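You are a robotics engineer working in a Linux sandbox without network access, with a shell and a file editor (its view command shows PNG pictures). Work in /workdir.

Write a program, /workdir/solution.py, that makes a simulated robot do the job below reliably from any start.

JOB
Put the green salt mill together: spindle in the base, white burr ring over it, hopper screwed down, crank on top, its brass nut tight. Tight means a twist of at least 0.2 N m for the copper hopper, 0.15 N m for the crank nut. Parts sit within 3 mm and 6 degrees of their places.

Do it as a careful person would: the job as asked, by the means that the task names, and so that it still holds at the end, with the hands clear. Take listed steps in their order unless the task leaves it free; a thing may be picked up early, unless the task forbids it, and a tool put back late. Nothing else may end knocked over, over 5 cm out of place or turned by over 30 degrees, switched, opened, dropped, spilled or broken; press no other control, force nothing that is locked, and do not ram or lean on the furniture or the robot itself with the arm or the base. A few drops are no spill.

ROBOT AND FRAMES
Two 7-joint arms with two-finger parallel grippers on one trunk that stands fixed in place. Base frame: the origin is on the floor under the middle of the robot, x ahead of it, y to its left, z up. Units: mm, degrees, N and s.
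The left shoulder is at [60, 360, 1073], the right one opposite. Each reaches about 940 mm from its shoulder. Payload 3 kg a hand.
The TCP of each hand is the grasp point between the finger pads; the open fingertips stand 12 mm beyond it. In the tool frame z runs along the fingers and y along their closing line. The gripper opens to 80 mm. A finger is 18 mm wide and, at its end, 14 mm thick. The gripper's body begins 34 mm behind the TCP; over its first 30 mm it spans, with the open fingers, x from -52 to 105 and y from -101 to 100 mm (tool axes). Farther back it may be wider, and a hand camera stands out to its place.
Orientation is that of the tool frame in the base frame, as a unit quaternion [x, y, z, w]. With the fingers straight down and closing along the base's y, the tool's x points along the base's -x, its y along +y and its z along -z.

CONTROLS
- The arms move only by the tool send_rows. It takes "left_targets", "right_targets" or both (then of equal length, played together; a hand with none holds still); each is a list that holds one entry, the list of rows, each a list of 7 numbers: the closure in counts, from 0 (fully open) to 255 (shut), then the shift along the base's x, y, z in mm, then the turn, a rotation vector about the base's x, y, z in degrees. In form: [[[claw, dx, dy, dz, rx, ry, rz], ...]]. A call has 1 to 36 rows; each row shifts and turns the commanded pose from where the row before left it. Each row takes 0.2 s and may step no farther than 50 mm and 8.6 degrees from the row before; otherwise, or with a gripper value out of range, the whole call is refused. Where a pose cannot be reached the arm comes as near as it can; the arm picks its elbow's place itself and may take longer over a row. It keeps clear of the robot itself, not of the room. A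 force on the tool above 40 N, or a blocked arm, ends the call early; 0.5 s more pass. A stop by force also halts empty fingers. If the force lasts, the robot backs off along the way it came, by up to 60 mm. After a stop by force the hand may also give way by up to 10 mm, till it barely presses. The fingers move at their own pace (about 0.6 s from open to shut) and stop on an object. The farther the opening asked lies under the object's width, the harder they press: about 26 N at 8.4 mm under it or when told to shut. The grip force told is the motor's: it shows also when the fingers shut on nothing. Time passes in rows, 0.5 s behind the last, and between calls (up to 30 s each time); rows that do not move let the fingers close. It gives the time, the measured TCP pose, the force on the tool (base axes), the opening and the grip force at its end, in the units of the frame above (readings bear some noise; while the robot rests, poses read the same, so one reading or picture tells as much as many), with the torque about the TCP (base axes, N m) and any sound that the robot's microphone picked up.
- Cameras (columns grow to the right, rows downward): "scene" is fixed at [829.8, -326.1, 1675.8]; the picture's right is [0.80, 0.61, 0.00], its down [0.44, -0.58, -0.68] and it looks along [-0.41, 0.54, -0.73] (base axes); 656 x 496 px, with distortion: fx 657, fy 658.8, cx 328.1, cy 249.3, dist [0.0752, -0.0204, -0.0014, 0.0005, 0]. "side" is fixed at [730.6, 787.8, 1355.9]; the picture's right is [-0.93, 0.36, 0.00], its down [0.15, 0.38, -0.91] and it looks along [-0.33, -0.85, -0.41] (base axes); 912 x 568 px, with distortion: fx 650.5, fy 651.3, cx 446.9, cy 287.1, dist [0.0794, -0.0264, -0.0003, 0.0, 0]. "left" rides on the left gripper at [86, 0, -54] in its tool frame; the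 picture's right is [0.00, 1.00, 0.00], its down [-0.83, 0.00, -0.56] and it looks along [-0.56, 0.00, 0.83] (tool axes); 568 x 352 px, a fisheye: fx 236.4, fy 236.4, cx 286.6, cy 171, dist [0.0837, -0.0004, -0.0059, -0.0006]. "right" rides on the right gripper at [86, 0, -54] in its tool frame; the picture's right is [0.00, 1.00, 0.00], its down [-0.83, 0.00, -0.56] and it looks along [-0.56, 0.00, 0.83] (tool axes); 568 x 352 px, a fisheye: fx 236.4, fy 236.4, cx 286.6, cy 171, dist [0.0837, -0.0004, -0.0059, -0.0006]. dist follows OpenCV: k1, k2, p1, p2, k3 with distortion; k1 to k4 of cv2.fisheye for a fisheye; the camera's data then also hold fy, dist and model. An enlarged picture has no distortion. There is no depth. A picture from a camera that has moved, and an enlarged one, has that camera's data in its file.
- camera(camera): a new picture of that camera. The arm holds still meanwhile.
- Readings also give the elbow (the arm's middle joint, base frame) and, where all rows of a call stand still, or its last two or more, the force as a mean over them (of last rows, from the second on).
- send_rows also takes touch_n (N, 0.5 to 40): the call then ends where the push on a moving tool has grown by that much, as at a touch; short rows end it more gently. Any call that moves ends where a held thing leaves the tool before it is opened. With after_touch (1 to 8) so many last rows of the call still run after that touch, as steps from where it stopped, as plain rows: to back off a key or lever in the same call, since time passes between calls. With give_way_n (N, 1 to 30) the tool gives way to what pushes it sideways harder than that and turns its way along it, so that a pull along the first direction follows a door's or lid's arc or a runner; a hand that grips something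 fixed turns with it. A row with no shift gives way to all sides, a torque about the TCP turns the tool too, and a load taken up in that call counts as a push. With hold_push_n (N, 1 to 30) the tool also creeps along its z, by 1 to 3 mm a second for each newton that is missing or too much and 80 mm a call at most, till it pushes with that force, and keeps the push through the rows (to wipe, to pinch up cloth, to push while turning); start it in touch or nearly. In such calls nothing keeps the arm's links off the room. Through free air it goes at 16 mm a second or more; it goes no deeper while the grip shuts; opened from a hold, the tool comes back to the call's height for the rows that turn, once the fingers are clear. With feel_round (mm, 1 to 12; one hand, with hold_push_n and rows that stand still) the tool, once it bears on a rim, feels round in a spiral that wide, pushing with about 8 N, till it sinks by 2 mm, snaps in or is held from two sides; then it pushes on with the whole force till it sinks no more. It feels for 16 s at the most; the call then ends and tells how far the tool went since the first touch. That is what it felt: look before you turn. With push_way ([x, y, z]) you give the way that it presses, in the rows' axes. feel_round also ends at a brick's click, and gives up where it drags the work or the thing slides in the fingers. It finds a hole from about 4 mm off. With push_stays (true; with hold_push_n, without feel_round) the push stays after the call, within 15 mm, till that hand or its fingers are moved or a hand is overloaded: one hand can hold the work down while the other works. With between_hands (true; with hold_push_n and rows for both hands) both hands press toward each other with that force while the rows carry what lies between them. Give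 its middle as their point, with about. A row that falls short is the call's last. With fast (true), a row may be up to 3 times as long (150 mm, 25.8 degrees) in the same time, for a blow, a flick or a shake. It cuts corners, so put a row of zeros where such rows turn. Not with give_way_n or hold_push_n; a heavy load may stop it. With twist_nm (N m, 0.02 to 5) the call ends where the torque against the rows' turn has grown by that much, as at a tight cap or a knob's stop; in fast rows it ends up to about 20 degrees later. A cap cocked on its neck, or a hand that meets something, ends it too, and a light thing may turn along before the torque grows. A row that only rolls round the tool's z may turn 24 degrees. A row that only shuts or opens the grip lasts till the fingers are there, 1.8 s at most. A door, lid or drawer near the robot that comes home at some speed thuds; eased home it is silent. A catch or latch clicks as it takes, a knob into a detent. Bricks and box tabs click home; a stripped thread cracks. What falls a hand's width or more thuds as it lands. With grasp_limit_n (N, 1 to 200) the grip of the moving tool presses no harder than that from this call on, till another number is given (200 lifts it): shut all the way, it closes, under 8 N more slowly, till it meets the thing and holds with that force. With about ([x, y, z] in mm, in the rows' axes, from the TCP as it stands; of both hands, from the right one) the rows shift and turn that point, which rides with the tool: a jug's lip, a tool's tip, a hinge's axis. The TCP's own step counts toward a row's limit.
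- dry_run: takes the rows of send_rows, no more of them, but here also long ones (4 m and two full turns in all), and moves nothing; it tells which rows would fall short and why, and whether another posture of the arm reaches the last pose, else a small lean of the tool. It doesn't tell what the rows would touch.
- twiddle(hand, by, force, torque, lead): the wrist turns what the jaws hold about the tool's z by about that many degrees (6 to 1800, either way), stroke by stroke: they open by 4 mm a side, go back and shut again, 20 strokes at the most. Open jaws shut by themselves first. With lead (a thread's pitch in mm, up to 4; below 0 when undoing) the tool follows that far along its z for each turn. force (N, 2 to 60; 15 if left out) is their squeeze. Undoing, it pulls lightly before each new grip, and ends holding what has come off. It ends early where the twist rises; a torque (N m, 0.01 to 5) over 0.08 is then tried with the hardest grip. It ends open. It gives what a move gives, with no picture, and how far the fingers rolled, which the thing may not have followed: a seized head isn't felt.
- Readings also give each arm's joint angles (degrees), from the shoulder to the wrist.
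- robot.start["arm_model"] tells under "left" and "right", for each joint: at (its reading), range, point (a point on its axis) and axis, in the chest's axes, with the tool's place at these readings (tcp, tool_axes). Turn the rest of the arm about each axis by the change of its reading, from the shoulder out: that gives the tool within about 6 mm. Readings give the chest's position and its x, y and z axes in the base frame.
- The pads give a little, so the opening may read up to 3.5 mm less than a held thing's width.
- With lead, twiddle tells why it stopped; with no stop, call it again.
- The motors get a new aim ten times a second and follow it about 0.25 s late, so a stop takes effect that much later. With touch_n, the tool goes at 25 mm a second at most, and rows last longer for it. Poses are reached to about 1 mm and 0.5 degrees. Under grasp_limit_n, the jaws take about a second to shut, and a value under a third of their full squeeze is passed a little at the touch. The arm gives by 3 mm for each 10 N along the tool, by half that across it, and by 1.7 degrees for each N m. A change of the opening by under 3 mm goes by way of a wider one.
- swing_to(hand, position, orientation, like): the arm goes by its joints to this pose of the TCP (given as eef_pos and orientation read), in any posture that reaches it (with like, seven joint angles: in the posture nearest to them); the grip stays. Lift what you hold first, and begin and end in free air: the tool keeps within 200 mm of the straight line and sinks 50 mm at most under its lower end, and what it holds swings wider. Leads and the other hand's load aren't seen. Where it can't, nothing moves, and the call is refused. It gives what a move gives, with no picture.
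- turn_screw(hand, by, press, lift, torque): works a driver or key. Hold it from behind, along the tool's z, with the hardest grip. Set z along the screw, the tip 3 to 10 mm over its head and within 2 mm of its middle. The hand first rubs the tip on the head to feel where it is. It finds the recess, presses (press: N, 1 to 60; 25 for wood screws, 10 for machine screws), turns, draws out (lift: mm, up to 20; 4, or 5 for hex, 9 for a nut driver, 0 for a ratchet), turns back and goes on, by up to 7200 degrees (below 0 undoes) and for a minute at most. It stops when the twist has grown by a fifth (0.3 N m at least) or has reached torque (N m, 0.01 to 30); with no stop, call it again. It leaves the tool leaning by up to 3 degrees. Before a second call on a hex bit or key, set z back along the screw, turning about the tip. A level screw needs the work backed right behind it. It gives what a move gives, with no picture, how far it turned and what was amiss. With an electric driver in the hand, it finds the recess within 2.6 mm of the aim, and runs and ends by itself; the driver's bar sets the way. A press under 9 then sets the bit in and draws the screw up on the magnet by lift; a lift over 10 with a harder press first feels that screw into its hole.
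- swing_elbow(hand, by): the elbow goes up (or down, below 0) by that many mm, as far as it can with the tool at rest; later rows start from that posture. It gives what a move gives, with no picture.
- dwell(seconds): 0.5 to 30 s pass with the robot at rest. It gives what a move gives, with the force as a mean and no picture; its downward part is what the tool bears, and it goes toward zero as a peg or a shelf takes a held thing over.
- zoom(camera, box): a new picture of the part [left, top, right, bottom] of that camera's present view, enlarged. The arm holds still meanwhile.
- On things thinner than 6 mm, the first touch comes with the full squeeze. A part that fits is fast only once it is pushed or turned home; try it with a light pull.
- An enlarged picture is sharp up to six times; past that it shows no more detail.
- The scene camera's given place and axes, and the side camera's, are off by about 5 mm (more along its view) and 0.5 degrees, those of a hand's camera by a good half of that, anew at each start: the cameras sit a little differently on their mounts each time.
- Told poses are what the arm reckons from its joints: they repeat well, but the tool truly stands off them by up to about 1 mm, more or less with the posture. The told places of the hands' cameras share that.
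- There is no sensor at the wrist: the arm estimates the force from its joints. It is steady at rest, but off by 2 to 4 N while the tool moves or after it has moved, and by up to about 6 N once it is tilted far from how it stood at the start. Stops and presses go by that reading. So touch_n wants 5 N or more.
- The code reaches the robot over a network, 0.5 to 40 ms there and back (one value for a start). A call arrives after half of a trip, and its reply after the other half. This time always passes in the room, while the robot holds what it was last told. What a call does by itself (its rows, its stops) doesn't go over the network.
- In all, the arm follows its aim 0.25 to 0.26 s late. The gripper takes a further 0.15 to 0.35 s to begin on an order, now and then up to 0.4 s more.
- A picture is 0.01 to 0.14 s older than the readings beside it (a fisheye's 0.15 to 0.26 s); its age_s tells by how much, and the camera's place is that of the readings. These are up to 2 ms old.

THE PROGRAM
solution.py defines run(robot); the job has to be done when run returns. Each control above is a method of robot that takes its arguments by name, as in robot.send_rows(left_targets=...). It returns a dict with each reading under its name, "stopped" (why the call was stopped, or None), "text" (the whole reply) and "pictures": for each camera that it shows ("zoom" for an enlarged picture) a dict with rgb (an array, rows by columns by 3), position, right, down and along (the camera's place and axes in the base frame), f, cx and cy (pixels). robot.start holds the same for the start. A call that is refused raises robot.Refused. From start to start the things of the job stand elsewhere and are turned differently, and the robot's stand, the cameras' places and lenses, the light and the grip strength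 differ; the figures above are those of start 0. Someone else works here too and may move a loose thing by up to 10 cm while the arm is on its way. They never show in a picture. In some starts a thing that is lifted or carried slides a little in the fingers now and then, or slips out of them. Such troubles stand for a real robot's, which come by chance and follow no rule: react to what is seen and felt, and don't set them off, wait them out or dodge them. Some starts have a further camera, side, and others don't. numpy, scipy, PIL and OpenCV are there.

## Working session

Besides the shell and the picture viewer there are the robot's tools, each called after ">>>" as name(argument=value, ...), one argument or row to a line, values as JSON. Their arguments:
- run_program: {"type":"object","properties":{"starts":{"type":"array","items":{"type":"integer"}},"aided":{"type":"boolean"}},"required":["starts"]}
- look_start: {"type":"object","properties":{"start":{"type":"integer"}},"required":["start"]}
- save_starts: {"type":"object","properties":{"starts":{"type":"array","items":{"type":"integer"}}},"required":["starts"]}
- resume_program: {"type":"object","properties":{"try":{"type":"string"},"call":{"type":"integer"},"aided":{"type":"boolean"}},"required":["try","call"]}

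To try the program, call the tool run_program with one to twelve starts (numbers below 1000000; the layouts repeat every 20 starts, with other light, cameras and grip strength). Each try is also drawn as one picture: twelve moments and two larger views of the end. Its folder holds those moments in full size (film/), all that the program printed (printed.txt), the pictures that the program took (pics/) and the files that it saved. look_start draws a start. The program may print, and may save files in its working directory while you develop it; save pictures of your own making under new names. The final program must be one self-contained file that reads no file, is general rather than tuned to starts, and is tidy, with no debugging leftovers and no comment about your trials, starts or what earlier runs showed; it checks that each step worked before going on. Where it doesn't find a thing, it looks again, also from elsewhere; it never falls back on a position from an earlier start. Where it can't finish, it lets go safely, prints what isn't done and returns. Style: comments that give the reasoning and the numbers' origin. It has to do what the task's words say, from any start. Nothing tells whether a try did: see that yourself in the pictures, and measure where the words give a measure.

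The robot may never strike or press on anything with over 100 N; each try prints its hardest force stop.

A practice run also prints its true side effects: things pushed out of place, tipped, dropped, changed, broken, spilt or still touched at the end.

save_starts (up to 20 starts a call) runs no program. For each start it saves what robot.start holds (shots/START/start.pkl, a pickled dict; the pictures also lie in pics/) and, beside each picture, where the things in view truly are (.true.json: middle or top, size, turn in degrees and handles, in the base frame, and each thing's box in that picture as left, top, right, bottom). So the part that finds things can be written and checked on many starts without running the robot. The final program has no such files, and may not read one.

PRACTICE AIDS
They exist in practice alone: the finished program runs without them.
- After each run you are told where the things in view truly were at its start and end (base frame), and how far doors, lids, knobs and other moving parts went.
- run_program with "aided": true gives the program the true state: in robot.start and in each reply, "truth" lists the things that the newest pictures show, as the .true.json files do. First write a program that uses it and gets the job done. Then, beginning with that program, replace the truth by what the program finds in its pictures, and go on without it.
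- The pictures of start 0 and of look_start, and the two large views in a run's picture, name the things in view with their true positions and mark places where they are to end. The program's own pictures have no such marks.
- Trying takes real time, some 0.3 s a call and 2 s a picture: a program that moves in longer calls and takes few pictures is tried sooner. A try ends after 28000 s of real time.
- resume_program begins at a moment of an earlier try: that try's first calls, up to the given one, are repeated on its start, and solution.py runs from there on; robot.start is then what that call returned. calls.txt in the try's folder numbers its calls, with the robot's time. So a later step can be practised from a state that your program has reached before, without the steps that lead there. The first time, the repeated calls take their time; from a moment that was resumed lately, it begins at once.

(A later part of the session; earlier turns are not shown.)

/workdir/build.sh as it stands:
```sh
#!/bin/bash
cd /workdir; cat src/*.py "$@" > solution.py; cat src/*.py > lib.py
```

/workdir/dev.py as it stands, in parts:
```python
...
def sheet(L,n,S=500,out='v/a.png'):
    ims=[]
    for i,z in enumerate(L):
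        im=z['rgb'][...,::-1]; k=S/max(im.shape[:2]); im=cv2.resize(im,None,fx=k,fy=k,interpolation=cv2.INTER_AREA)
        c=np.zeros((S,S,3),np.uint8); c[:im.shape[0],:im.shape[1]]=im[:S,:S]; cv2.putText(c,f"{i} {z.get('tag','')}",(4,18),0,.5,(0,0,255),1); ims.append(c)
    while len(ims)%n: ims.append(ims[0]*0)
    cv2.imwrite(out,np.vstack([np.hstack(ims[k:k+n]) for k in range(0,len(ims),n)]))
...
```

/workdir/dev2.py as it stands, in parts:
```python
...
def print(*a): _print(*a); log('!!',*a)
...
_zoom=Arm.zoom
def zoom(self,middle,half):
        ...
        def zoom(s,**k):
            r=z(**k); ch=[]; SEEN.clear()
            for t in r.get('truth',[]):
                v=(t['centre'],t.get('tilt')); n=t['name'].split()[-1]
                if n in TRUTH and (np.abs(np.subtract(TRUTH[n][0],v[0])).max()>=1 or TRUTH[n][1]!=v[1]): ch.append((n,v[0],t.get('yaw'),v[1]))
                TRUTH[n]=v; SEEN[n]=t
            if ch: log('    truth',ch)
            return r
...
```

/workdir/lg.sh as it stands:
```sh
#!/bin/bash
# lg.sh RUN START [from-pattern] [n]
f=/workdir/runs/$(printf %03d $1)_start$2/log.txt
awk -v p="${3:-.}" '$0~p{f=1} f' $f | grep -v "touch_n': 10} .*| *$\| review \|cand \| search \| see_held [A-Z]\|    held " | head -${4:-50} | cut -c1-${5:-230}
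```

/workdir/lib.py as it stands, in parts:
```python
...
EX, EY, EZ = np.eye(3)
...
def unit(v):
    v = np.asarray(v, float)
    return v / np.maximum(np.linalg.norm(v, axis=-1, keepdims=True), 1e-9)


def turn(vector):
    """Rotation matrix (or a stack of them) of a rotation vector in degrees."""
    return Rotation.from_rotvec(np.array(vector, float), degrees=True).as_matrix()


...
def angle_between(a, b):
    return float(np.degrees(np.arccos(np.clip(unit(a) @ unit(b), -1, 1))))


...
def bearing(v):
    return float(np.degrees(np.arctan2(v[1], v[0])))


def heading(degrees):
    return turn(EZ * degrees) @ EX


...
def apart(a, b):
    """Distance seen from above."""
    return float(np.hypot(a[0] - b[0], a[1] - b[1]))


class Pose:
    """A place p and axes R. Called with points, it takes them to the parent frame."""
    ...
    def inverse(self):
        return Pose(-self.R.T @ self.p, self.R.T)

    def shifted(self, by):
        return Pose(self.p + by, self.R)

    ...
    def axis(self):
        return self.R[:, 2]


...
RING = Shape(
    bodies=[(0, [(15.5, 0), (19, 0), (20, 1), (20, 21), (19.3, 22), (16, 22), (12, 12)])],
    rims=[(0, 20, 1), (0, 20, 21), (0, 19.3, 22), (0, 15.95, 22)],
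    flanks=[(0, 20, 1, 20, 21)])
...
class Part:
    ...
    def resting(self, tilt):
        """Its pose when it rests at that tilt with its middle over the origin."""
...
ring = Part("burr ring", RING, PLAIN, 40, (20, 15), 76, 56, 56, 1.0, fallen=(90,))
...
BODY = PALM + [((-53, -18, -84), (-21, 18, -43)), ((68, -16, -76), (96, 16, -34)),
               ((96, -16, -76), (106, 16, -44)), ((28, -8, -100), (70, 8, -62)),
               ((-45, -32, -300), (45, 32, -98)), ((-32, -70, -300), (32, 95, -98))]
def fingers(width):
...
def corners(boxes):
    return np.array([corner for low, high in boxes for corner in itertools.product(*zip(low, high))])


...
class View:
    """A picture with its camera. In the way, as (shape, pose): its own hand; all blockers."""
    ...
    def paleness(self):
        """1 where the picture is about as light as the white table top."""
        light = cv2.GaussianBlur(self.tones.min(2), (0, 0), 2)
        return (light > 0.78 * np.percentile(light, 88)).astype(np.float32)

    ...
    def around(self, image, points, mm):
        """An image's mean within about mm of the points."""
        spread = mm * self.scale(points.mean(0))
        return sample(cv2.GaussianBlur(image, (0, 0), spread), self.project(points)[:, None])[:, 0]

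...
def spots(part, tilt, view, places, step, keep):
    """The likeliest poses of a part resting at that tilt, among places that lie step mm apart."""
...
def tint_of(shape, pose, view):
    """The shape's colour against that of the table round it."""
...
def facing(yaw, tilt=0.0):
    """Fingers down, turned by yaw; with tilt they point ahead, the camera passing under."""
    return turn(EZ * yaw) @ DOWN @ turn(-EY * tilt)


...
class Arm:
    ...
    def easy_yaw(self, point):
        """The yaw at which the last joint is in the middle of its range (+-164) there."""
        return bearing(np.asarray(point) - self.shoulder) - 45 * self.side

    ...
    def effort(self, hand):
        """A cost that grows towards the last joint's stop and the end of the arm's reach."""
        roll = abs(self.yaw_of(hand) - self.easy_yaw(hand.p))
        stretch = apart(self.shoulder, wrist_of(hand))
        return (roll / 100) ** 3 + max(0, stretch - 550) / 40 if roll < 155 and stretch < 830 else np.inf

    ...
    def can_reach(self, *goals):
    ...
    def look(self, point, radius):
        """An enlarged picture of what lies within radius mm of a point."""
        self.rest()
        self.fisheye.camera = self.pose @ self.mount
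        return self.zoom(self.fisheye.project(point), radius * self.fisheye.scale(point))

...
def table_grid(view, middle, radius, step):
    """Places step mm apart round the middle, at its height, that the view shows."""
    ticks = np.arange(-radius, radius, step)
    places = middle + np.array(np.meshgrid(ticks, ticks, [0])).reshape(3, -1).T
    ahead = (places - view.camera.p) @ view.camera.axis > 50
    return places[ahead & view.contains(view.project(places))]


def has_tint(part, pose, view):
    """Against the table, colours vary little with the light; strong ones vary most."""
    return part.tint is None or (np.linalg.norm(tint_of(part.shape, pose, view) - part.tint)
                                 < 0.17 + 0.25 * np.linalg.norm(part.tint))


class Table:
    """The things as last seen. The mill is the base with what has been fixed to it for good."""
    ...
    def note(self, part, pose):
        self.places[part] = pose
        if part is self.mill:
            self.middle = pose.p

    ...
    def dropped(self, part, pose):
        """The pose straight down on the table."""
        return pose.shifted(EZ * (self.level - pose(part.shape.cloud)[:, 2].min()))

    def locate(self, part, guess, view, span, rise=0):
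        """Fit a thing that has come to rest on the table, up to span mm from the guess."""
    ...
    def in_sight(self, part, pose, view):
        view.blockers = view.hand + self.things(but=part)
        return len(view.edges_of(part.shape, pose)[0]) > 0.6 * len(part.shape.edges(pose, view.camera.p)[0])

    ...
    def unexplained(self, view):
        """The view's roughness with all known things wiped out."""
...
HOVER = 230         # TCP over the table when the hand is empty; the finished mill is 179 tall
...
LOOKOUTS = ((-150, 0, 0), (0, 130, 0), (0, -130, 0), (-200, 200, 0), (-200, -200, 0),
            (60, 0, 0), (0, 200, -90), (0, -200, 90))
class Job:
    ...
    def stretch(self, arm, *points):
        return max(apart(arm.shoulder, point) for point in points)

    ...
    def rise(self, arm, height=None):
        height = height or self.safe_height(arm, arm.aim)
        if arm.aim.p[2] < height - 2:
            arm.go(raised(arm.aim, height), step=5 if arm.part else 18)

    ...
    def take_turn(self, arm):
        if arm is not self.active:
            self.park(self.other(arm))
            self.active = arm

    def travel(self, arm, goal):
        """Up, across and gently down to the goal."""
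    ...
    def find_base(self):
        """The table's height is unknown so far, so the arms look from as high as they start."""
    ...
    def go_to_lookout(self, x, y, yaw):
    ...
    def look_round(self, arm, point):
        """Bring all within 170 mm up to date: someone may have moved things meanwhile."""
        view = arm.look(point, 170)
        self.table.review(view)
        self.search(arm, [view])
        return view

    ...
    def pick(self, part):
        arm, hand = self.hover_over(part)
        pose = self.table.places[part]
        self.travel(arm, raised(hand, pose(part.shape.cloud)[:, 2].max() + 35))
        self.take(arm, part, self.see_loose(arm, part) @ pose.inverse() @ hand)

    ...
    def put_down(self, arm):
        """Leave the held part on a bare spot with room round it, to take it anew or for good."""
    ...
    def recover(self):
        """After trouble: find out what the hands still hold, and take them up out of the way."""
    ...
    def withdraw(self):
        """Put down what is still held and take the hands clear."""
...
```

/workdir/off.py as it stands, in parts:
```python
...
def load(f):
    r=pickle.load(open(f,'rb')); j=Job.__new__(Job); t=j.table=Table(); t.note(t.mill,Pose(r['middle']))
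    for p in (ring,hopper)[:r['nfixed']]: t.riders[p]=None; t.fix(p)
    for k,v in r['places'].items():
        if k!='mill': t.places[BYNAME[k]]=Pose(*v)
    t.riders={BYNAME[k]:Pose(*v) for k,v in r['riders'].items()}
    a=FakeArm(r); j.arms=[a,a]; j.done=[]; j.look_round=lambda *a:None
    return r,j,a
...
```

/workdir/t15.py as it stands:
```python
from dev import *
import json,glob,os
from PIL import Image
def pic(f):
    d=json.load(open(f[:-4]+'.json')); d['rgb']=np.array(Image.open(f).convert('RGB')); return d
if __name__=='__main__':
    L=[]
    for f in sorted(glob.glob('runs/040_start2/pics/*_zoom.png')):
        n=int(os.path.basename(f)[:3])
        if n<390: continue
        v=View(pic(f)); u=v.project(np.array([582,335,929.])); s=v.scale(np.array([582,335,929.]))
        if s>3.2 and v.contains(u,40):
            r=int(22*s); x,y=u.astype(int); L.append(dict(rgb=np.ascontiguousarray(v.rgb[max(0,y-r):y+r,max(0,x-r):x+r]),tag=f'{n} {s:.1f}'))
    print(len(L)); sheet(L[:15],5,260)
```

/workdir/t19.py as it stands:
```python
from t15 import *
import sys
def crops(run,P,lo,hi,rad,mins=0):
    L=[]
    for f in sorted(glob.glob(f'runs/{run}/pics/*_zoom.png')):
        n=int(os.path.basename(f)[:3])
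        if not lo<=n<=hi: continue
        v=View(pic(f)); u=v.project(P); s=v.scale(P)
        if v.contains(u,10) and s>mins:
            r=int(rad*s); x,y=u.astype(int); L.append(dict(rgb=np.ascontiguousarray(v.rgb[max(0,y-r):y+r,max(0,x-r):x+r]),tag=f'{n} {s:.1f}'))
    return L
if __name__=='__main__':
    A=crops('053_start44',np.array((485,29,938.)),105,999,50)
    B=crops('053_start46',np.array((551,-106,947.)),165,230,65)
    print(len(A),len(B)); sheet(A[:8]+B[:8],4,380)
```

View /workdir/v/a.png

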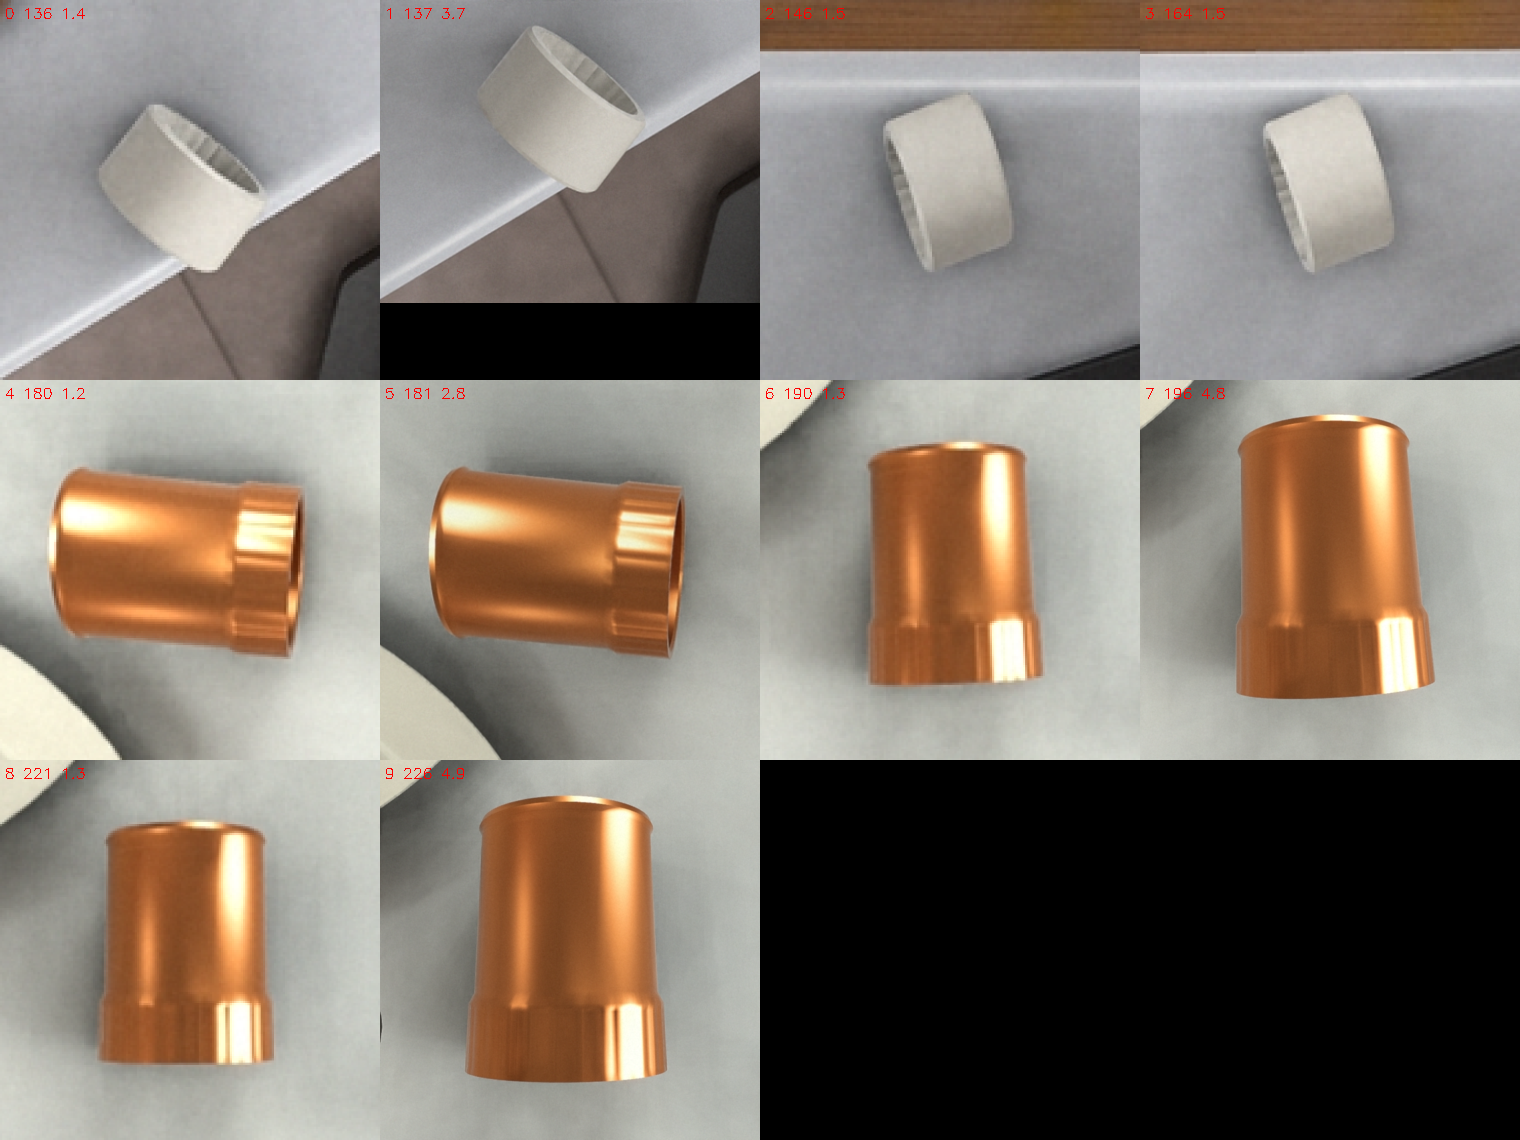

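```bash
cd /workdir && cat > t20.py <<'E'
from t19 import *
import pickle
t=Table(); t.note(t.mill,Pose((618,-67,917.6))); t.riders[spindle]=Pose(EZ*43)
t.note(crank,Pose((545,90,918),turn(EZ*-71))@Pose((-38,0,0)))
P=np.array((485,29,938.))
for n in 136,146,164:
    v=View(pic(f'runs/053_start44/pics/{n}_zoom.png'))
    step=min(ring.radius/5,5); places=table_grid(v,t.middle,450,step); mid=places+ring.resting(90)(ring.middle)
    a=v.around(t.unexplained(v),mid,8); b=v.around(v.paleness(),places,ring.radius); k=np.linalg.norm(mid-P,axis=1).argmin()
    print(n,'rough',a[k],'pale',b[k],step)
    pl=places[(a>.04)&(b>.15)]
    for g in spots(ring,90,v,pl,step,10): print('  ',round(apart(g(ring.middle),P)),np.round(tint_of(RING,g,v),2),has_tint(ring,g,v),t.in_sight(ring,g,v),round(t.locate(ring,g,v,step)[1],2),end=';')
    print()
L=[]
for f in sorted(glob.glob('runs/053*/see_*.pkl')):
    r=pickle.load(open(f,'rb'))
    if r['method']=='see_loose' and r['args']==['burr ring'] and len(L)<3: L.append(dict(rgb=cv2.imdecode(r['png'],1),tag=f[5:])); print(r['truth'].get('ring'))
L+=crops('053_start44',P,137,137,28)
sheet(L,2,600)
E
python3 t20.py
```

```text
136 rough 0.22338562 pale 0.8338023 4.47213595499958
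   127 [-0.29 -0.24] False True 0.44;   137 [-0.01 -0.  ] True True 0.46;   144 [-0.31 -0.24] False True 0.51;   44 [ 0.11 -0.07] True True 0.43;   42 [ 0.09 -0.05] True True 0.48;   117 [-0.05 -0.05] True True 0.41;   124 [-0.01 -0.  ] True True 0.41;   158 [-0.32 -0.26] False True 0.52;   178 [-0.29 -0.24] False False 0.35;   155 [ 0.23 -0.33] False True 0.39;
146 rough 0.070082694 pale 0.9813844 4.47213595499958
   431 [-0.   -0.02] True True 0.71;   447 [-0.   -0.02] True True 0.69;   64 [ 0.31 -0.32] False True 0.61;   473 [ 0.   -0.02] True True 0.7;   492 [ 0.   -0.01] True True 0.69;   73 [ 0.01 -0.  ] True True 0.6;   490 [-0.   -0.01] True True 0.68;   56 [ 0.34 -0.35] False True 0.63;   476 [ 0.   -0.02] True True 0.65;   450 [ 0.   -0.02] True True 0.68;
164 rough 0.06887397 pale 0.980693 4.47213595499958
   435 [-0.   -0.03] True True 0.71;   64 [ 0.31 -0.32] False True 0.63;   461 [-0.   -0.02] True True 0.69;   477 [-0.   -0.03] True True 0.69;   490 [ 0.   -0.01] True True 0.69;   73 [ 0.01 -0.01] True True 0.61;   464 [ 0.02 -0.02] True True 0.69;   518 [ 0.   -0.01] True True 0.69;   502 [-0.   -0.01] True True 0.69;   56 [ 0.33 -0.36] False True 0.61;
{'name': 'burr ring', 'centre': [514.0, 5.0, 929.0], 'size': [40.0, 40.0, 22.0], 'yaw': 69.0, 'tilt': 0, 'foot_top_z': [918.0, 940.0]}
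{'name': 'burr ring', 'centre': [491.0, -91.0, 929.0], 'size': [40.0, 40.0, 22.0], 'yaw': 86.0, 'tilt': 0, 'foot_top_z': [918.0, 940.0]}
{'name': 'burr ring', 'centre': [546.0, -53.0, 929.0], 'size': [40.0, 40.0, 22.0], 'yaw': 55.0, 'tilt': 0, 'foot_top_z': [918.0, 940.0]}
```

View /workdir/v/a.png

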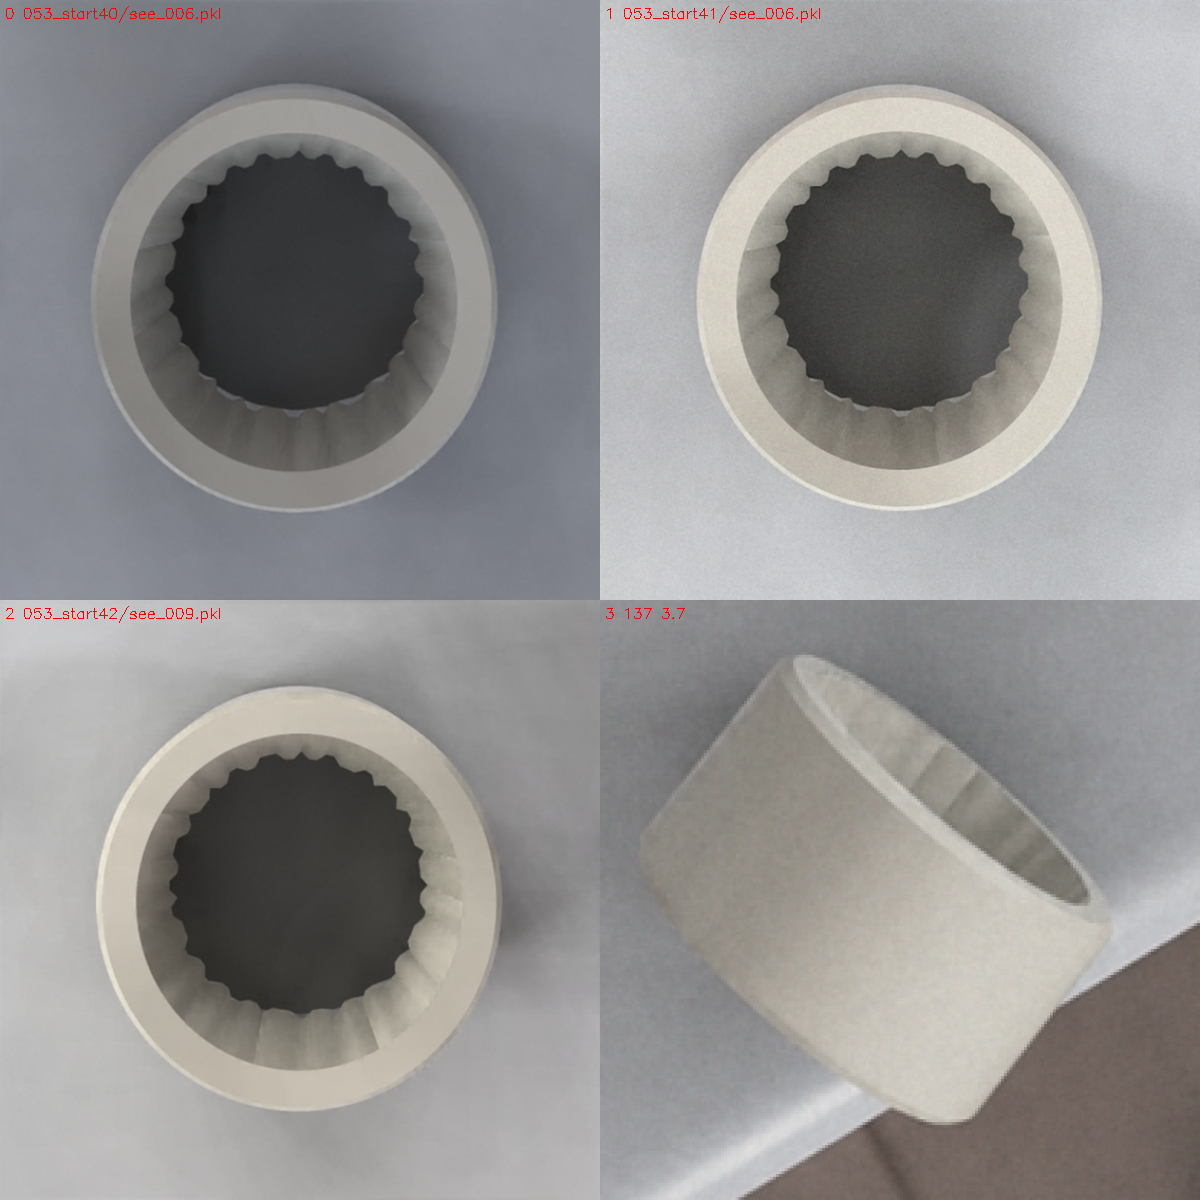

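```bash
cd /workdir; cat drops.py; echo; ./lg.sh 53 45 "screw_down right nut|screw_down left nut" 70 200 | grep -v "send_rows {} \|truth\|dwell"; grep -h PUSH runs/05*/log.txt
```

```text
# ======================= injected drops =======================
import random
DROPS={'spindle':0,'burr ring':1,'hopper':0,'crank':3,'nut':2}
_take=Job.take
def take(self,arm,part,hand):
    _take(self,arm,part,hand)
    if DROPS[part.name]>0:
        DROPS[part.name]-=1; h=random.uniform(50,170); arm.go(arm.aim.shifted(EZ*h),step=12)
        tilt=random.choice([0,0,25]); 
        if tilt: arm.go(arm.aim.turned(arm.aim.R[:,0]*tilt*random.choice([-1,1]),arm.aim.p))
        log(f'INJECT drop {part.name} from {h:.0f} tilt {tilt}')
        arm.closure=closure_for(part.width+4); arm.play(arm.still(3)); arm.closure=SHUT; arm.play(arm.still(4))
Job.take=take

[608.0 cpu 89] screw_down left nut
    [687.4] left twiddle {'hand': 'left', 'by': 1080, 'force': 15, 'torque': 0.25, 'lead': 1.0} -> [511.4, -9.7, 1085.1] yaw -226 tilt 1 w=36.0 gf=0.1 F=[0.0, -1.8, 2.5] Tz=-0.05 | fingers rolled: 104
    fit#94 see_rider NUT [510.8, -9.7, 1071.1] ax[0.0, 0.0] up yaw0.0 s=0.82 moved [-0.1, -0.8, -2.5]
    [765.0] left twiddle {'hand': 'left', 'by': 1080, 'force': 15, 'torque': 0.25, 'lead': 1.0} -> [511.1, -9.0, 1081.9] yaw -227 tilt 0 w=36.9 gf=0.1 F=[0.3, -1.7, 1.2] Tz=-0.11 | fingers rolled: 900
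    fit#95 see_rider NUT [510.4, -8.6, 1068.4] ax[0.0, 0.0] up yaw0.0 s=0.84 moved [-0.5, 0.3, -5.1]
    [839.2] left twiddle {'hand': 'left', 'by': 1080, 'force': 15, 'torque': 0.25, 'lead': 1.0} -> [511.3, -9.1, 1080.8] yaw -100 tilt 1 w=36.9 gf=0.0 F=[0.4, -0.9, 0.8] Tz=-0.01 | fingers rolled: 554
    fit#96 see_rider NUT [510.4, -10.2, 1067.9] ax[0.0, 0.0] up yaw0.0 s=0.76 moved [-0.4, -1.3, -5.7]
    [846.6] left send_rows {'grasp_limit_n': 200} -> [511.3, -9.2, 1080.7] yaw 36 tilt 0 w=23.6 gf=20.7 F=[1.2, 0.0, 0.9] Tz=0.0 | 
  PUSH [1.8, 1.8, 1.4, 0.7, 2.1, 1.1, 2.1, 1.1, -0.2, 0.9, 1.9, 0.3]
    [872.4] left send_rows {'grasp_limit_n': 200} -> [511.2, -9.3, 1080.7] yaw 36 tilt 0 w=22.9 gf=21.0 F=[2.3, -2.1, 2.2] Tz=-0.02 | 
  PUSH [2.0, 2.3, 0.7, 0.6, 0.9, -0.7, 1.1, 1.4, 0.1, 1.9, 1.6, 0.4]
    [898.4] left send_rows {'grasp_limit_n': 200} -> [511.3, -9.4, 1080.6] yaw 35 tilt 0 w=22.9 gf=21.1 F=[1.1, -1.3, 1.8] Tz=0.02 | 
  PUSH [2.5, 2.7, 0.8, 1.3, 1.8, -0.1, 1.1, 1.5, 0.7, 1.3, 1.5, -0.1]
!! nut: the nut takes a twist of only 0.05 N m
[915.6 cpu 90] recover
[928.7 cpu 90] check_seat nut
    fit#97 see_mill MILL [510.3, -9.1, 917.7] ax[0.0, 0.0] up yaw0.0 s=0.77 moved [-0.6, -0.2, -0.1]
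    fit#98 see_rider NUT [510.3, -10.1, 1068.0] ax[0.0, 0.0] up yaw0.0 s=0.82 moved [0.1, -0.9, -5.5]
    fit#99 see_crank CRANK [510.5, -9.2, 1059.0] ax[-0.3, -4.0] up yaw-94.3 s=0.61 moved [0.0, -0.0, 0.0]
    fit#100 see_crank CRANK [510.9, -10.1, 1058.3] ax[0.0, 0.5] up yaw-93.9 s=0.66 moved [0.4, -0.9, -0.6]
[930.8 cpu 92] block_crank right
[942.8 cpu 92] screw_down left nut
    [1019.5] left twiddle {'hand': 'left', 'by': 1080, 'force': 15, 'torque': 0.25, 'lead': 1.0} -> [510.7, -9.4, 1081.3] yaw -224 tilt 0 w=36.6 gf=0.0 F=[0.0, -2.1, 0.4] Tz=-0.06 | fingers rolled: 92
    fit#101 see_rider NUT [510.2, -9.7, 1067.9] ax[0.0, 0.0] up yaw0.0 s=0.81 moved [-0.0, -0.6, -5.6]
    [1030.1] left send_rows {'grasp_limit_n': 200} -> [510.3, -9.4, 1081.2] yaw 36 tilt 0 w=23.2 gf=20.7 F=[0.1, -1.6, 0.7] Tz=0.03 | 
  PUSH [2.6, 2.1, 1.6, 3.1, 3.0, 1.1, 3.3, 2.3, 1.5, 3.1, 1.1, 1.0]
[1057.7 cpu 92] check_seat nut
    fit#102 see_mill MILL [510.3, -9.3, 917.6] ax[0.0, 0.0] up yaw0.0 s=0.75 moved [0.1, -0.2, -0.1]
    fit#103 see_rider NUT [510.3, -10.1, 1067.8] ax[0.0, 0.0] up yaw0.0 s=0.82 moved [-0.1, -0.8, -5.6]
!! The mill is together.
  PUSH [2.9, 3.5, 2.9, 4.3, 2.0, 3.3, 4.4, 1.4, 3.7, 3.9, 1.1, 2.4]
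  PUSH [1.0, 1.4, 0.6, 2.0, 0.7, 2.0, 1.8, 1.1, 2.0, 1.3, 2.2, 3.4]
  PUSH [0.7, 2.2, 2.2, -0.9, 1.9, 2.1, -0.1, 1.6, 4.0, 0.9, 2.7, 3.8]
  PUSH [4.6, 4.8, 4.9, 5.7, 3.9, 6.5, 2.6, 4.5, 4.6, 2.5, 3.7, 3.5]
  PUSH [3.2, 4.0, 3.8, 1.1, 3.3, 3.2, 2.0, 4.0, 2.7, 2.1, 4.8, 3.2]
  PUSH [3.5, 4.6, 5.3, 0.5, 3.8, 5.6, 0.9, 3.0, 5.0, -0.1, 2.7, 4.6]
  PUSH [3.3, 4.2, 4.4, 2.6, 3.7, 5.8, 3.7, 4.3, 4.3, 2.6, 1.9, 3.6]
  PUSH [3.0, 4.3, 3.4, 3.4, 1.9, 5.4, 4.4, 2.7, 4.8, 3.4, 1.3, 3.9]
  PUSH [2.5, 0.6, 2.9, 3.5, 1.5, 2.3, 1.8, 2.0, 4.1, 1.4, 1.9, 2.9]
  PUSH [3.6, 4.2, 4.6, 4.8, 3.1, 4.3, 4.5, 2.0, 3.5, 5.5, 2.6, 2.6]
  PUSH [3.8, 4.2, 4.7, 4.6, 1.6, 2.5, 6.1, 0.6, 3.2, 6.4, 1.7, 3.8]
  PUSH [1.8, 1.8, 1.4, 0.7, 2.1, 1.1, 2.1, 1.1, -0.2, 0.9, 1.9, 0.3]
  PUSH [2.0, 2.3, 0.7, 0.6, 0.9, -0.7, 1.1, 1.4, 0.1, 1.9, 1.6, 0.4]
  PUSH [2.5, 2.7, 0.8, 1.3, 1.8, -0.1, 1.1, 1.5, 0.7, 1.3, 1.5, -0.1]
  PUSH [2.6, 2.1, 1.6, 3.1, 3.0, 1.1, 3.3, 2.3, 1.5, 3.1, 1.1, 1.0]
  PUSH [3.8, 4.0, 4.7, 2.1, 1.9, 3.6, 2.1, 1.1, 3.9, 2.1, 1.9, 3.8]
  PUSH [1.0, 2.1, 1.2, 1.8, -0.5, 1.0, 1.7, 0.2, 0.9, 1.6, 0.4, 1.8]
  PUSH [2.4, 1.4, 3.3, 1.5, 0.9, 2.3, 1.8, 1.1, 2.2, 1.7, 0.3, 1.8]
  PUSH [1.2, 1.5, 3.2, 1.1, 1.5, 3.4, -0.2, 0.3, 2.6, 0.1, 1.5, 2.9]
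  PUSH [4.1, 4.6, 4.5, 2.8, 3.6, 1.2, 2.5, 3.4, 2.5, 3.7, 4.3, 2.1]
  PUSH [3.3, 2.6, 4.1, 2.1, 4.9, 2.7, 5.9, 1.7, 3.9, 3.5, 2.0, 4.5]
  PUSH [1.2, 3.5, 1.5, 3.8, 0.3, 2.7, 2.2, 0.6, 2.1, 4.2, 0.6, 2.5]
  PUSH [1.4, 0.1, 1.0, 2.4, 0.2, 1.7, 1.5, 0.5, 1.2, 0.9, -0.0, 0.8]
  PUSH [1.4, 1.2, 3.1, 1.0, 2.0, 2.9, 0.7, 1.3, 2.9, 0.8, 2.5, 3.1]
```

```bash
cd /workdir && cat > lay.py <<'E'


# ======================= data set of lying parts =======================
_gr=Job.grasps
def grasps(self,part,pose):
    for h,c in _gr(self,part,pose):
        if abs(pose.axis[2])<.9 or (h.R[2,0]<-0.25 and (part is not ring or h.p[2]<self.table.level+20)): yield h,c
Job.grasps=grasps
def rest_for(self,part,held):
    rests=[(np.inf,None)]
    for tilt in range(-60,61):
        pose=self.table.dropped(part,Pose(R=facing(0,tilt)@held.R)); hand=(pose@held.inverse()).shifted(-EZ*self.table.level)
        if hand(corners(BODY))[:,2].min()>4 and hand(corners(fingers(0)))[:,2].min()>-1: rests.append((abs(angle_between(pose.axis,EZ)-87),pose))
    return min(rests,key=lambda r:r[0])
Job.rest_for=rest_for
Job.plan_placing=lambda self,arm,part,held: True
ND=[0]; AX={}
def save(v,kind,t,**k):
    pp=lambda q:(q.p.copy(),q.R.copy()); ND[0]+=1
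    pickle.dump(dict(kind=kind,png=cv2.imencode('.png',v.rgb)[1],camera=pp(v.camera),tool=pp(v.tool),focal=v.focal,centre=v.centre,truth=dict(ALL),axes=dict(AX),middle=t.middle,
        places={k.name:pp(v) for k,v in t.places.items()},**k),open(f'data_{ND[0]:03d}.pkl','wb'))
ALL={}
def run(robot):
    job=Job(robot); t=job.table; job.find_base(); key=lambda p:p.name.split()[-1]
    for part in (ring,hopper,nut):
        for _ in range(3):
            try:
                job.pick(part); arm=job.active; job.put_down(arm); AX[key(part)]=t.places[part].axis; job.rise(arm)
                job.look_round(arm,t.places[part].p); ALL.update(SEEN); q=ALL[key(part)]
                ax=unit(AX[key(part)]*(1,1,0)); R=turn(EZ*(bearing(ax)+90)); t.places[part]=Pose(np.array(q['centre'])*(1,1,0)+EZ*t.level,R)@part.resting(90)
                print(part.name,q['centre'],q['tilt'],np.round(AX[key(part)],2)); break
            except Trouble as e: print(e); job.recover()
    for lo in LOOKOUTS[:3]:
        arm=job.go_to_lookout(*lo)
        if arm:
            for s in (-72,72): v=arm.zoom(arm.fisheye.centre+(s,-10),100); ALL.update(SEEN); save(v,'wide',t)
            for part in (ring,hopper,nut):
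                v=arm.look(np.array(ALL[key(part)]['centre']),part.radius+45); save(v,'close',t,part=key(part))
    for part in (ring,hopper,nut):
        c=np.array(ALL[key(part)]['centre']); arm=min(job.arms,key=lambda a:job.stretch(a,c)); job.take_turn(arm)
        for off in (-100,-30,40):
            try:
                job.travel(arm,Pose((*c[:2],t.level+HOVER),facing(arm.easy_yaw(c)+off)))
                save(arm.look(c,170),'round',t,part=key(part)); save(arm.look(c,part.radius+45),'close',t,part=key(part))
            except Trouble as e: print(e); job.recover()
        if part is ring:
            for back in (0,180):
                for d in (0,60):
                    yaw=bearing(AX['ring'])+back; h=Pose((*(c+d*heading(yaw))[:2],t.level+HOVER-20),facing(yaw))
                    if np.isfinite(arm.effort(h)) and arm.can_reach(h): job.travel(arm,h); save(arm.look(c,32),'end',t,part='ring')
    job.withdraw()
E
./build.sh dev2.py lay.py; python3 -c "import solution"
```

```text
(no output)
```

>>> run_program(
  starts=[16,15,40,46,41,43],
  aided=true,
)

```text
start 16: the program ran to its end; ended at 427 s after 260 calls; force stops 0; side effects: none; picture: runs/054_start16/film.png
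truly, at the start (base frame, mm): salt mill base middle [517.0, 103.0, 953.0], turned -93.0 degrees; burr spindle middle [396.0, 106.0, 976.0], turned -178.0 degrees; burr ring middle [539.0, -27.0, 929.0], turned 146.0 degrees; mill crank middle [388.0, 237.0, 937.0], turned 75.0 degrees; copper hopper middle [458.0, -9.0, 955.0], turned 175.0 degrees; crank nut middle [478.0, 236.0, 926.0], turned -178.0 degrees; spindle block middle [547.0, 225.0, 928.0], turned -90.0 degrees; dinner plate middle [745.0, 80.0, 930.0], turned -90.0 degrees
truly, at the end (base frame, mm): salt mill base middle [517.0, 103.0, 953.0], turned -93.0 degrees; burr spindle middle [396.0, 106.0, 976.0], turned -178.0 degrees; burr ring middle [491.0, 396.0, 938.0], turned 120.0 degrees; mill crank middle [388.0, 237.0, 937.0], turned 75.0 degrees; copper hopper middle [466.0, -23.0, 946.0], turned 149.0 degrees; crank nut middle [556.0, 457.0, 930.0], turned -1.0 degrees
truly, parts that move: end drawer slides from 0 (shut) to 400 (open) mm: 0 at the start, 0 to 0 on the way, 0 at the end; linen drawer slides from 0 (shut) to 400 (open) mm: 0 at the start, 0 to 0 on the way, 0 at the end
burr ring [491.0, 396.0, 938.0] 90 [-0.84 -0.49  0.24]
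the hopper slipped out of the fingers
hopper [466.0, -23.0, 946.0] 91 [-0.52 -0.85  0.05]
nut [556.0, 457.0, 930.0] 90 [0.01 0.91 0.43]

start 15: the program crashed; ended at 239 s after 122 calls; force stops 0; side effects: sm hopper is still touched; picture: runs/054_start15/film.png
truly, at the start (base frame, mm): salt mill base middle [500.0, -11.0, 953.0], turned 0.0 degrees; burr spindle middle [606.0, 197.0, 976.0], turned -36.0 degrees; burr ring middle [616.0, -17.0, 929.0], turned -101.0 degrees; mill crank middle [499.0, 123.0, 937.0], turned -165.0 degrees; copper hopper middle [582.0, -132.0, 955.0], turned -5.0 degrees; crank nut middle [478.0, -193.0, 926.0], turned 100.0 degrees; spindle block middle [597.0, 125.0, 928.0], turned -90.0 degrees
truly, at the end (base frame, mm): salt mill base middle [500.0, -11.0, 953.0], turned 0.0 degrees; burr spindle middle [606.0, 197.0, 976.0], turned -36.0 degrees; burr ring middle [498.0, 283.0, 938.0], turned -30.0 degrees; mill crank middle [499.0, 123.0, 937.0], turned -165.0 degrees; copper hopper middle [627.0, -137.0, 1120.0], turned 123.0 degrees; crank nut middle [478.0, -193.0, 926.0], turned 100.0 degrees; dinner plate middle [795.0, -20.0, 930.0], turned -90.0 degrees; spindle block middle [597.0, 125.0, 928.0], turned -90.0 degrees; end drawer middle [625.0, 28.0, 770.0], slid to 0.0 (shut 0.0, open 400.0); kitchen roll middle [995.0, -135.0, 1033.0], turned -90.0 degrees
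truly, parts that move: end drawer slides from 0 (shut) to 400 (open) mm: 0 at the start, 0 to 0 on the way, 0 at the end; linen drawer slides from 0 (shut) to 400 (open) mm: 0 at the start, 0 to 0 on the way, 0 at the end
burr ring [498.0, 283.0, 938.0] 90 [-0.49 -0.84  0.24]
the hopper is no longer there
the hopper met something on its way down
Traceback (most recent call last):
  File "solution.py", line 1917, in run
    job.pick(part); arm=job.active; job.put_down(arm); AX[key(part)]=t.places[part].axis; job.rise(arm)
    ~~~~~~~~^^^^^^
  File "solution.py", line 1858, in g
    log(f"[{self.arms[0].readings['time_s']} cpu {time.process_time():.0f}] {name}",*[x.name for x in a if hasattr(x,'name')]); r=f(self,*a,**k)
                                                                                                                                  ~^^^^^^^^^^^^^
  File "solution.py", line 1323, in pick
    arm, hand = self.hover_over(part)
                ~~~~~~~~~~~~~~~^^^^^^
  File "solution.py", line 1302, in hover_over
    arm, hand = self.plan_grasp(part)
                ~~~~~~~~~~~~~~~^^^^^^
  File "solution.py", line 1858, in g
    log(f"[{self.arms[0].readings['time_s']} cpu {time.process_time():.0f}] {name}",*[x.name for x in a if hasattr(x,'name')]); r=f(self,*a,**k)
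                                                                                                                                  ~^^^^^^^^^^^^^
  File "solution.py", line 1254, in plan_grasp
    pose, others = table.pose_of(part), table.cloud(but=part)
                   ~~~~~~~~~~~~~^^^^^^
  File "solution.py", line 973, in pose_of
    return self.places.get(part) or Pose(self.middle) @ self.riders[part]
                                                        ~~~~~~~~~~~^^^^^^
KeyError: <<run_path>.Part object at 0x7f84da984690>

start 40: the program ran to its end; ended at 335 s after 213 calls; force stops 0; side effects: none; picture: runs/054_start40/film.png
truly, at the start (base frame, mm): salt mill base middle [527.0, 154.0, 953.0], turned -92.0 degrees; burr spindle middle [494.0, 262.0, 976.0], turned -29.0 degrees; burr ring middle [514.0, 5.0, 929.0], turned 69.0 degrees; mill crank middle [436.0, 176.0, 937.0], turned -89.0 degrees; copper hopper middle [589.0, 11.0, 955.0], turned 10.0 degrees; crank nut middle [603.0, 340.0, 926.0], turned -10.0 degrees; spindle block middle [597.0, 275.0, 928.0], turned -90.0 degrees; cooling rack middle [805.0, 490.0, 927.0], turned -90.0 degrees; dinner plate middle [795.0, 130.0, 930.0], turned -90.0 degrees
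truly, at the end (base frame, mm): salt mill base middle [527.0, 154.0, 953.0], turned -92.0 degrees; burr spindle middle [494.0, 262.0, 976.0], turned -28.0 degrees; burr ring middle [507.0, 448.0, 938.0], turned 30.0 degrees; mill crank middle [436.0, 176.0, 937.0], turned -89.0 degrees; copper hopper middle [472.0, 5.0, 947.0], turned -89.0 degrees; crank nut middle [620.0, 405.0, 926.0], turned 45.0 degrees
truly, parts that move: end drawer slides from 0 (shut) to 400 (open) mm: 0 at the start, 0 to 0 on the way, 0 at the end; linen drawer slides from 0 (shut) to 400 (open) mm: 0 at the start, 0 to 0 on the way, 0 at the end
burr ring [507.0, 448.0, 938.0] 90 [ 0.48 -0.84  0.25]
hopper [472.0, 5.0, 947.0] 91 [-0.97 -0.01  0.25]
nut [620.0, 405.0, 926.0] 180 [ 0.46 -0.78  0.42]

start 46: the program crashed; ended at 254 s after 117 calls; force stops 0; side effects: sm nut is still touched; picture: runs/054_start46/film.png
truly, at the start (base frame, mm): salt mill base middle [422.0, 50.0, 953.0], turned -42.0 degrees; burr spindle middle [530.0, 202.0, 976.0], turned 27.0 degrees; burr ring middle [555.0, -190.0, 929.0], turned 56.0 degrees; mill crank middle [438.0, 178.0, 937.0], turned -20.0 degrees; copper hopper middle [489.0, -102.0, 955.0], turned 25.0 degrees; crank nut middle [463.0, -180.0, 926.0], turned -124.0 degrees; spindle block middle [547.0, 125.0, 928.0], turned -90.0 degrees; cooling rack middle [755.0, 340.0, 927.0], turned -90.0 degrees; dinner plate middle [745.0, -20.0, 930.0], turned -90.0 degrees; kitchen roll middle [945.0, -135.0, 1033.0], turned -90.0 degrees
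truly, at the end (base frame, mm): salt mill base middle [422.0, 50.0, 953.0], turned -42.0 degrees; burr spindle middle [530.0, 202.0, 976.0], turned 27.0 degrees; burr ring middle [441.0, 323.0, 938.0], turned 120.0 degrees; mill crank middle [438.0, 178.0, 937.0], turned -20.0 degrees; copper hopper middle [559.0, -140.0, 947.0], turned 60.0 degrees; crank nut middle [421.0, -101.0, 1116.0], turned -5.0 degrees; spindle block middle [547.0, 125.0, 928.0], turned -90.0 degrees; dinner plate middle [745.0, -20.0, 930.0], turned -90.0 degrees; end drawer middle [575.0, 28.0, 770.0], slid to 0.0 (shut 0.0, open 400.0)
truly, parts that move: end drawer slides from 0 (shut) to 400 (open) mm: 0 at the start, 0 to 0 on the way, 0 at the end
burr ring [441.0, 323.0, 938.0] 90 [-0.84 -0.49  0.24]
hopper [559.0, -140.0, 947.0] 91 [-0.84  0.48  0.25]
the nut met something on its way down
Traceback (most recent call last):
  File "solution.py", line 1917, in run
    job.pick(part); arm=job.active; job.put_down(arm); AX[key(part)]=t.places[part].axis; job.rise(arm)
    ~~~~~~~~^^^^^^
  File "solution.py", line 1858, in g
    log(f"[{self.arms[0].readings['time_s']} cpu {time.process_time():.0f}] {name}",*[x.name for x in a if hasattr(x,'name')]); r=f(self,*a,**k)
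                                                                                                                                  ~^^^^^^^^^^^^^
  File "solution.py", line 1323, in pick
    arm, hand = self.hover_over(part)
                ~~~~~~~~~~~~~~~^^^^^^
  File "solution.py", line 1302, in hover_over
    arm, hand = self.plan_grasp(part)
                ~~~~~~~~~~~~~~~^^^^^^
  File "solution.py", line 1858, in g
    log(f"[{self.arms[0].readings['time_s']} cpu {time.process_time():.0f}] {name}",*[x.name for x in a if hasattr(x,'name')]); r=f(self,*a,**k)
                                                                                                                                  ~^^^^^^^^^^^^^
  File "solution.py", line 1254, in plan_grasp
    pose, others = table.pose_of(part), table.cloud(but=part)
                   ~~~~~~~~~~~~~^^^^^^
  File "solution.py", line 973, in pose_of
    return self.places.get(part) or Pose(self.middle) @ self.riders[part]
                                                        ~~~~~~~~~~~^^^^^^
KeyError: <<run_path>.Part object at 0x7fc56af0bbb0>

start 41: the program crashed; ended at 183 s after 87 calls; force stops 0; side effects: none; picture: runs/054_start41/film.png
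truly, at the start (base frame, mm): salt mill base middle [570.0, 63.0, 953.0], turned -93.0 degrees; burr spindle middle [561.0, 256.0, 976.0], turned -159.0 degrees; burr ring middle [491.0, -91.0, 929.0], turned 86.0 degrees; mill crank middle [507.0, 224.0, 937.0], turned 84.0 degrees; copper hopper middle [595.0, -69.0, 955.0], turned 46.0 degrees; crank nut middle [514.0, -35.0, 926.0], turned 104.0 degrees; spindle block middle [597.0, 175.0, 928.0], turned -90.0 degrees; cooling rack middle [805.0, 390.0, 927.0], turned -90.0 degrees; dinner plate middle [795.0, 30.0, 930.0], turned -90.0 degrees
truly, at the end (base frame, mm): salt mill base middle [570.0, 63.0, 953.0], turned -93.0 degrees; burr spindle middle [561.0, 256.0, 976.0], turned -159.0 degrees; burr ring middle [465.0, 102.0, 938.0], turned -90.0 degrees; mill crank middle [507.0, 224.0, 937.0], turned 84.0 degrees; copper hopper middle [519.0, 364.0, 947.0], turned -83.0 degrees; crank nut middle [514.0, -35.0, 926.0], turned 104.0 degrees; spindle block middle [597.0, 175.0, 928.0], turned -90.0 degrees; cooling rack middle [805.0, 390.0, 927.0], turned -90.0 degrees; linen drawer middle [625.0, 536.0, 770.0], slid to 0.0 (shut 0.0, open 400.0)
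truly, parts that move: end drawer slides from 0 (shut) to 400 (open) mm: 0 at the start, 0 to 0 on the way, 0 at the end; linen drawer slides from 0 (shut) to 400 (open) mm: 0 at the start, 0 to 0 on the way, 0 at the end
burr ring [465.0, 102.0, 938.0] 90 [-0.97  0.    0.24]
the right arm fell short of its goal
Traceback (most recent call last):
  File "solution.py", line 1917, in run
    job.pick(part); arm=job.active; job.put_down(arm); AX[key(part)]=t.places[part].axis; job.rise(arm)
                                                                                          ~~~~~~~~^^^^^
  File "solution.py", line 1126, in rise
    arm.go(raised(arm.aim, height), step=5 if arm.part else 18)
    ~~~~~~^^^^^^^^^^^^^^^^^^^^^^^^^^^^^^^^^^^^^^^^^^^^^^^^^^^^^
  File "solution.py", line 828, in go
    raise Trouble(f"the {self.name} arm fell short of its goal")
<run_path>.Trouble: the right arm fell short of its goal

During handling of the above exception, another exception occurred:

Traceback (most recent call last):
  File "solution.py", line 1921, in run
    except Trouble as e: print(e); job.recover()
                                   ~~~~~~~~~~~^^
  File "solution.py", line 1858, in g
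    log(f"[{self.arms[0].readings['time_s']} cpu {time.process_time():.0f}] {name}",*[x.name for x in a if hasattr(x,'name')]); r=f(self,*a,**k)
                                                                                                                                  ~^^^^^^^^^^^^^
  File "solution.py", line 1742, in recover
    self.rise(arm)
    ~~~~~~~~~^^^^^
  File "solution.py", line 1126, in rise
    arm.go(raised(arm.aim, height), step=5 if arm.part else 18)
    ~~~~~~^^^^^^^^^^^^^^^^^^^^^^^^^^^^^^^^^^^^^^^^^^^^^^^^^^^^^
  File "solution.py", line 828, in go
    raise Trouble(f"the {self.name} arm fell short of its goal")
<run_path>.Trouble: the right arm fell short of its goal

start 43: the program ran to its end; ended at 1115 s after 542 calls; force stops 0; side effects: sm hopper on the floor; picture: runs/054_start43/film.png
truly, at the start (base frame, mm): salt mill base middle [644.0, -77.0, 953.0], turned 118.0 degrees; burr spindle middle [686.0, 188.0, 976.0], turned -86.0 degrees; burr ring middle [560.0, -223.0, 929.0], turned -66.0 degrees; mill crank middle [592.0, 35.0, 937.0], turned -5.0 degrees; copper hopper middle [686.0, -213.0, 955.0], turned 41.0 degrees; crank nut middle [604.0, 88.0, 926.0], turned 10.0 degrees; spindle block middle [697.0, 75.0, 928.0], turned -90.0 degrees
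truly, at the end (base frame, mm): salt mill base middle [644.0, -77.0, 953.0], turned 118.0 degrees; burr spindle middle [741.0, 259.0, 936.0], turned 163.0 degrees; burr ring middle [540.0, -94.0, 938.0], turned -90.0 degrees; mill crank middle [682.0, 17.0, 937.0], turned -8.0 degrees; copper hopper middle [366.0, 370.0, 37.0], turned 34.0 degrees; crank nut middle [597.0, 85.0, 930.0], turned 121.0 degrees
truly, parts that move: end drawer slides from 0 (shut) to 400 (open) mm: 0 at the start, 0 to 0 on the way, 0 at the end; linen drawer slides from 0 (shut) to 400 (open) mm: 0 at the start, 0 to 0 on the way, 0 at the end
burr ring [540.0, -94.0, 938.0] 90 [-0.97  0.01  0.24]
the hopper slipped out of the fingers
the hopper is nowhere to be seen
the hopper is nowhere to be seen
the nut slipped out of the fingers
nut [597.0, 85.0, 930.0] 90 [ 0.83  0.49 -0.26]
```

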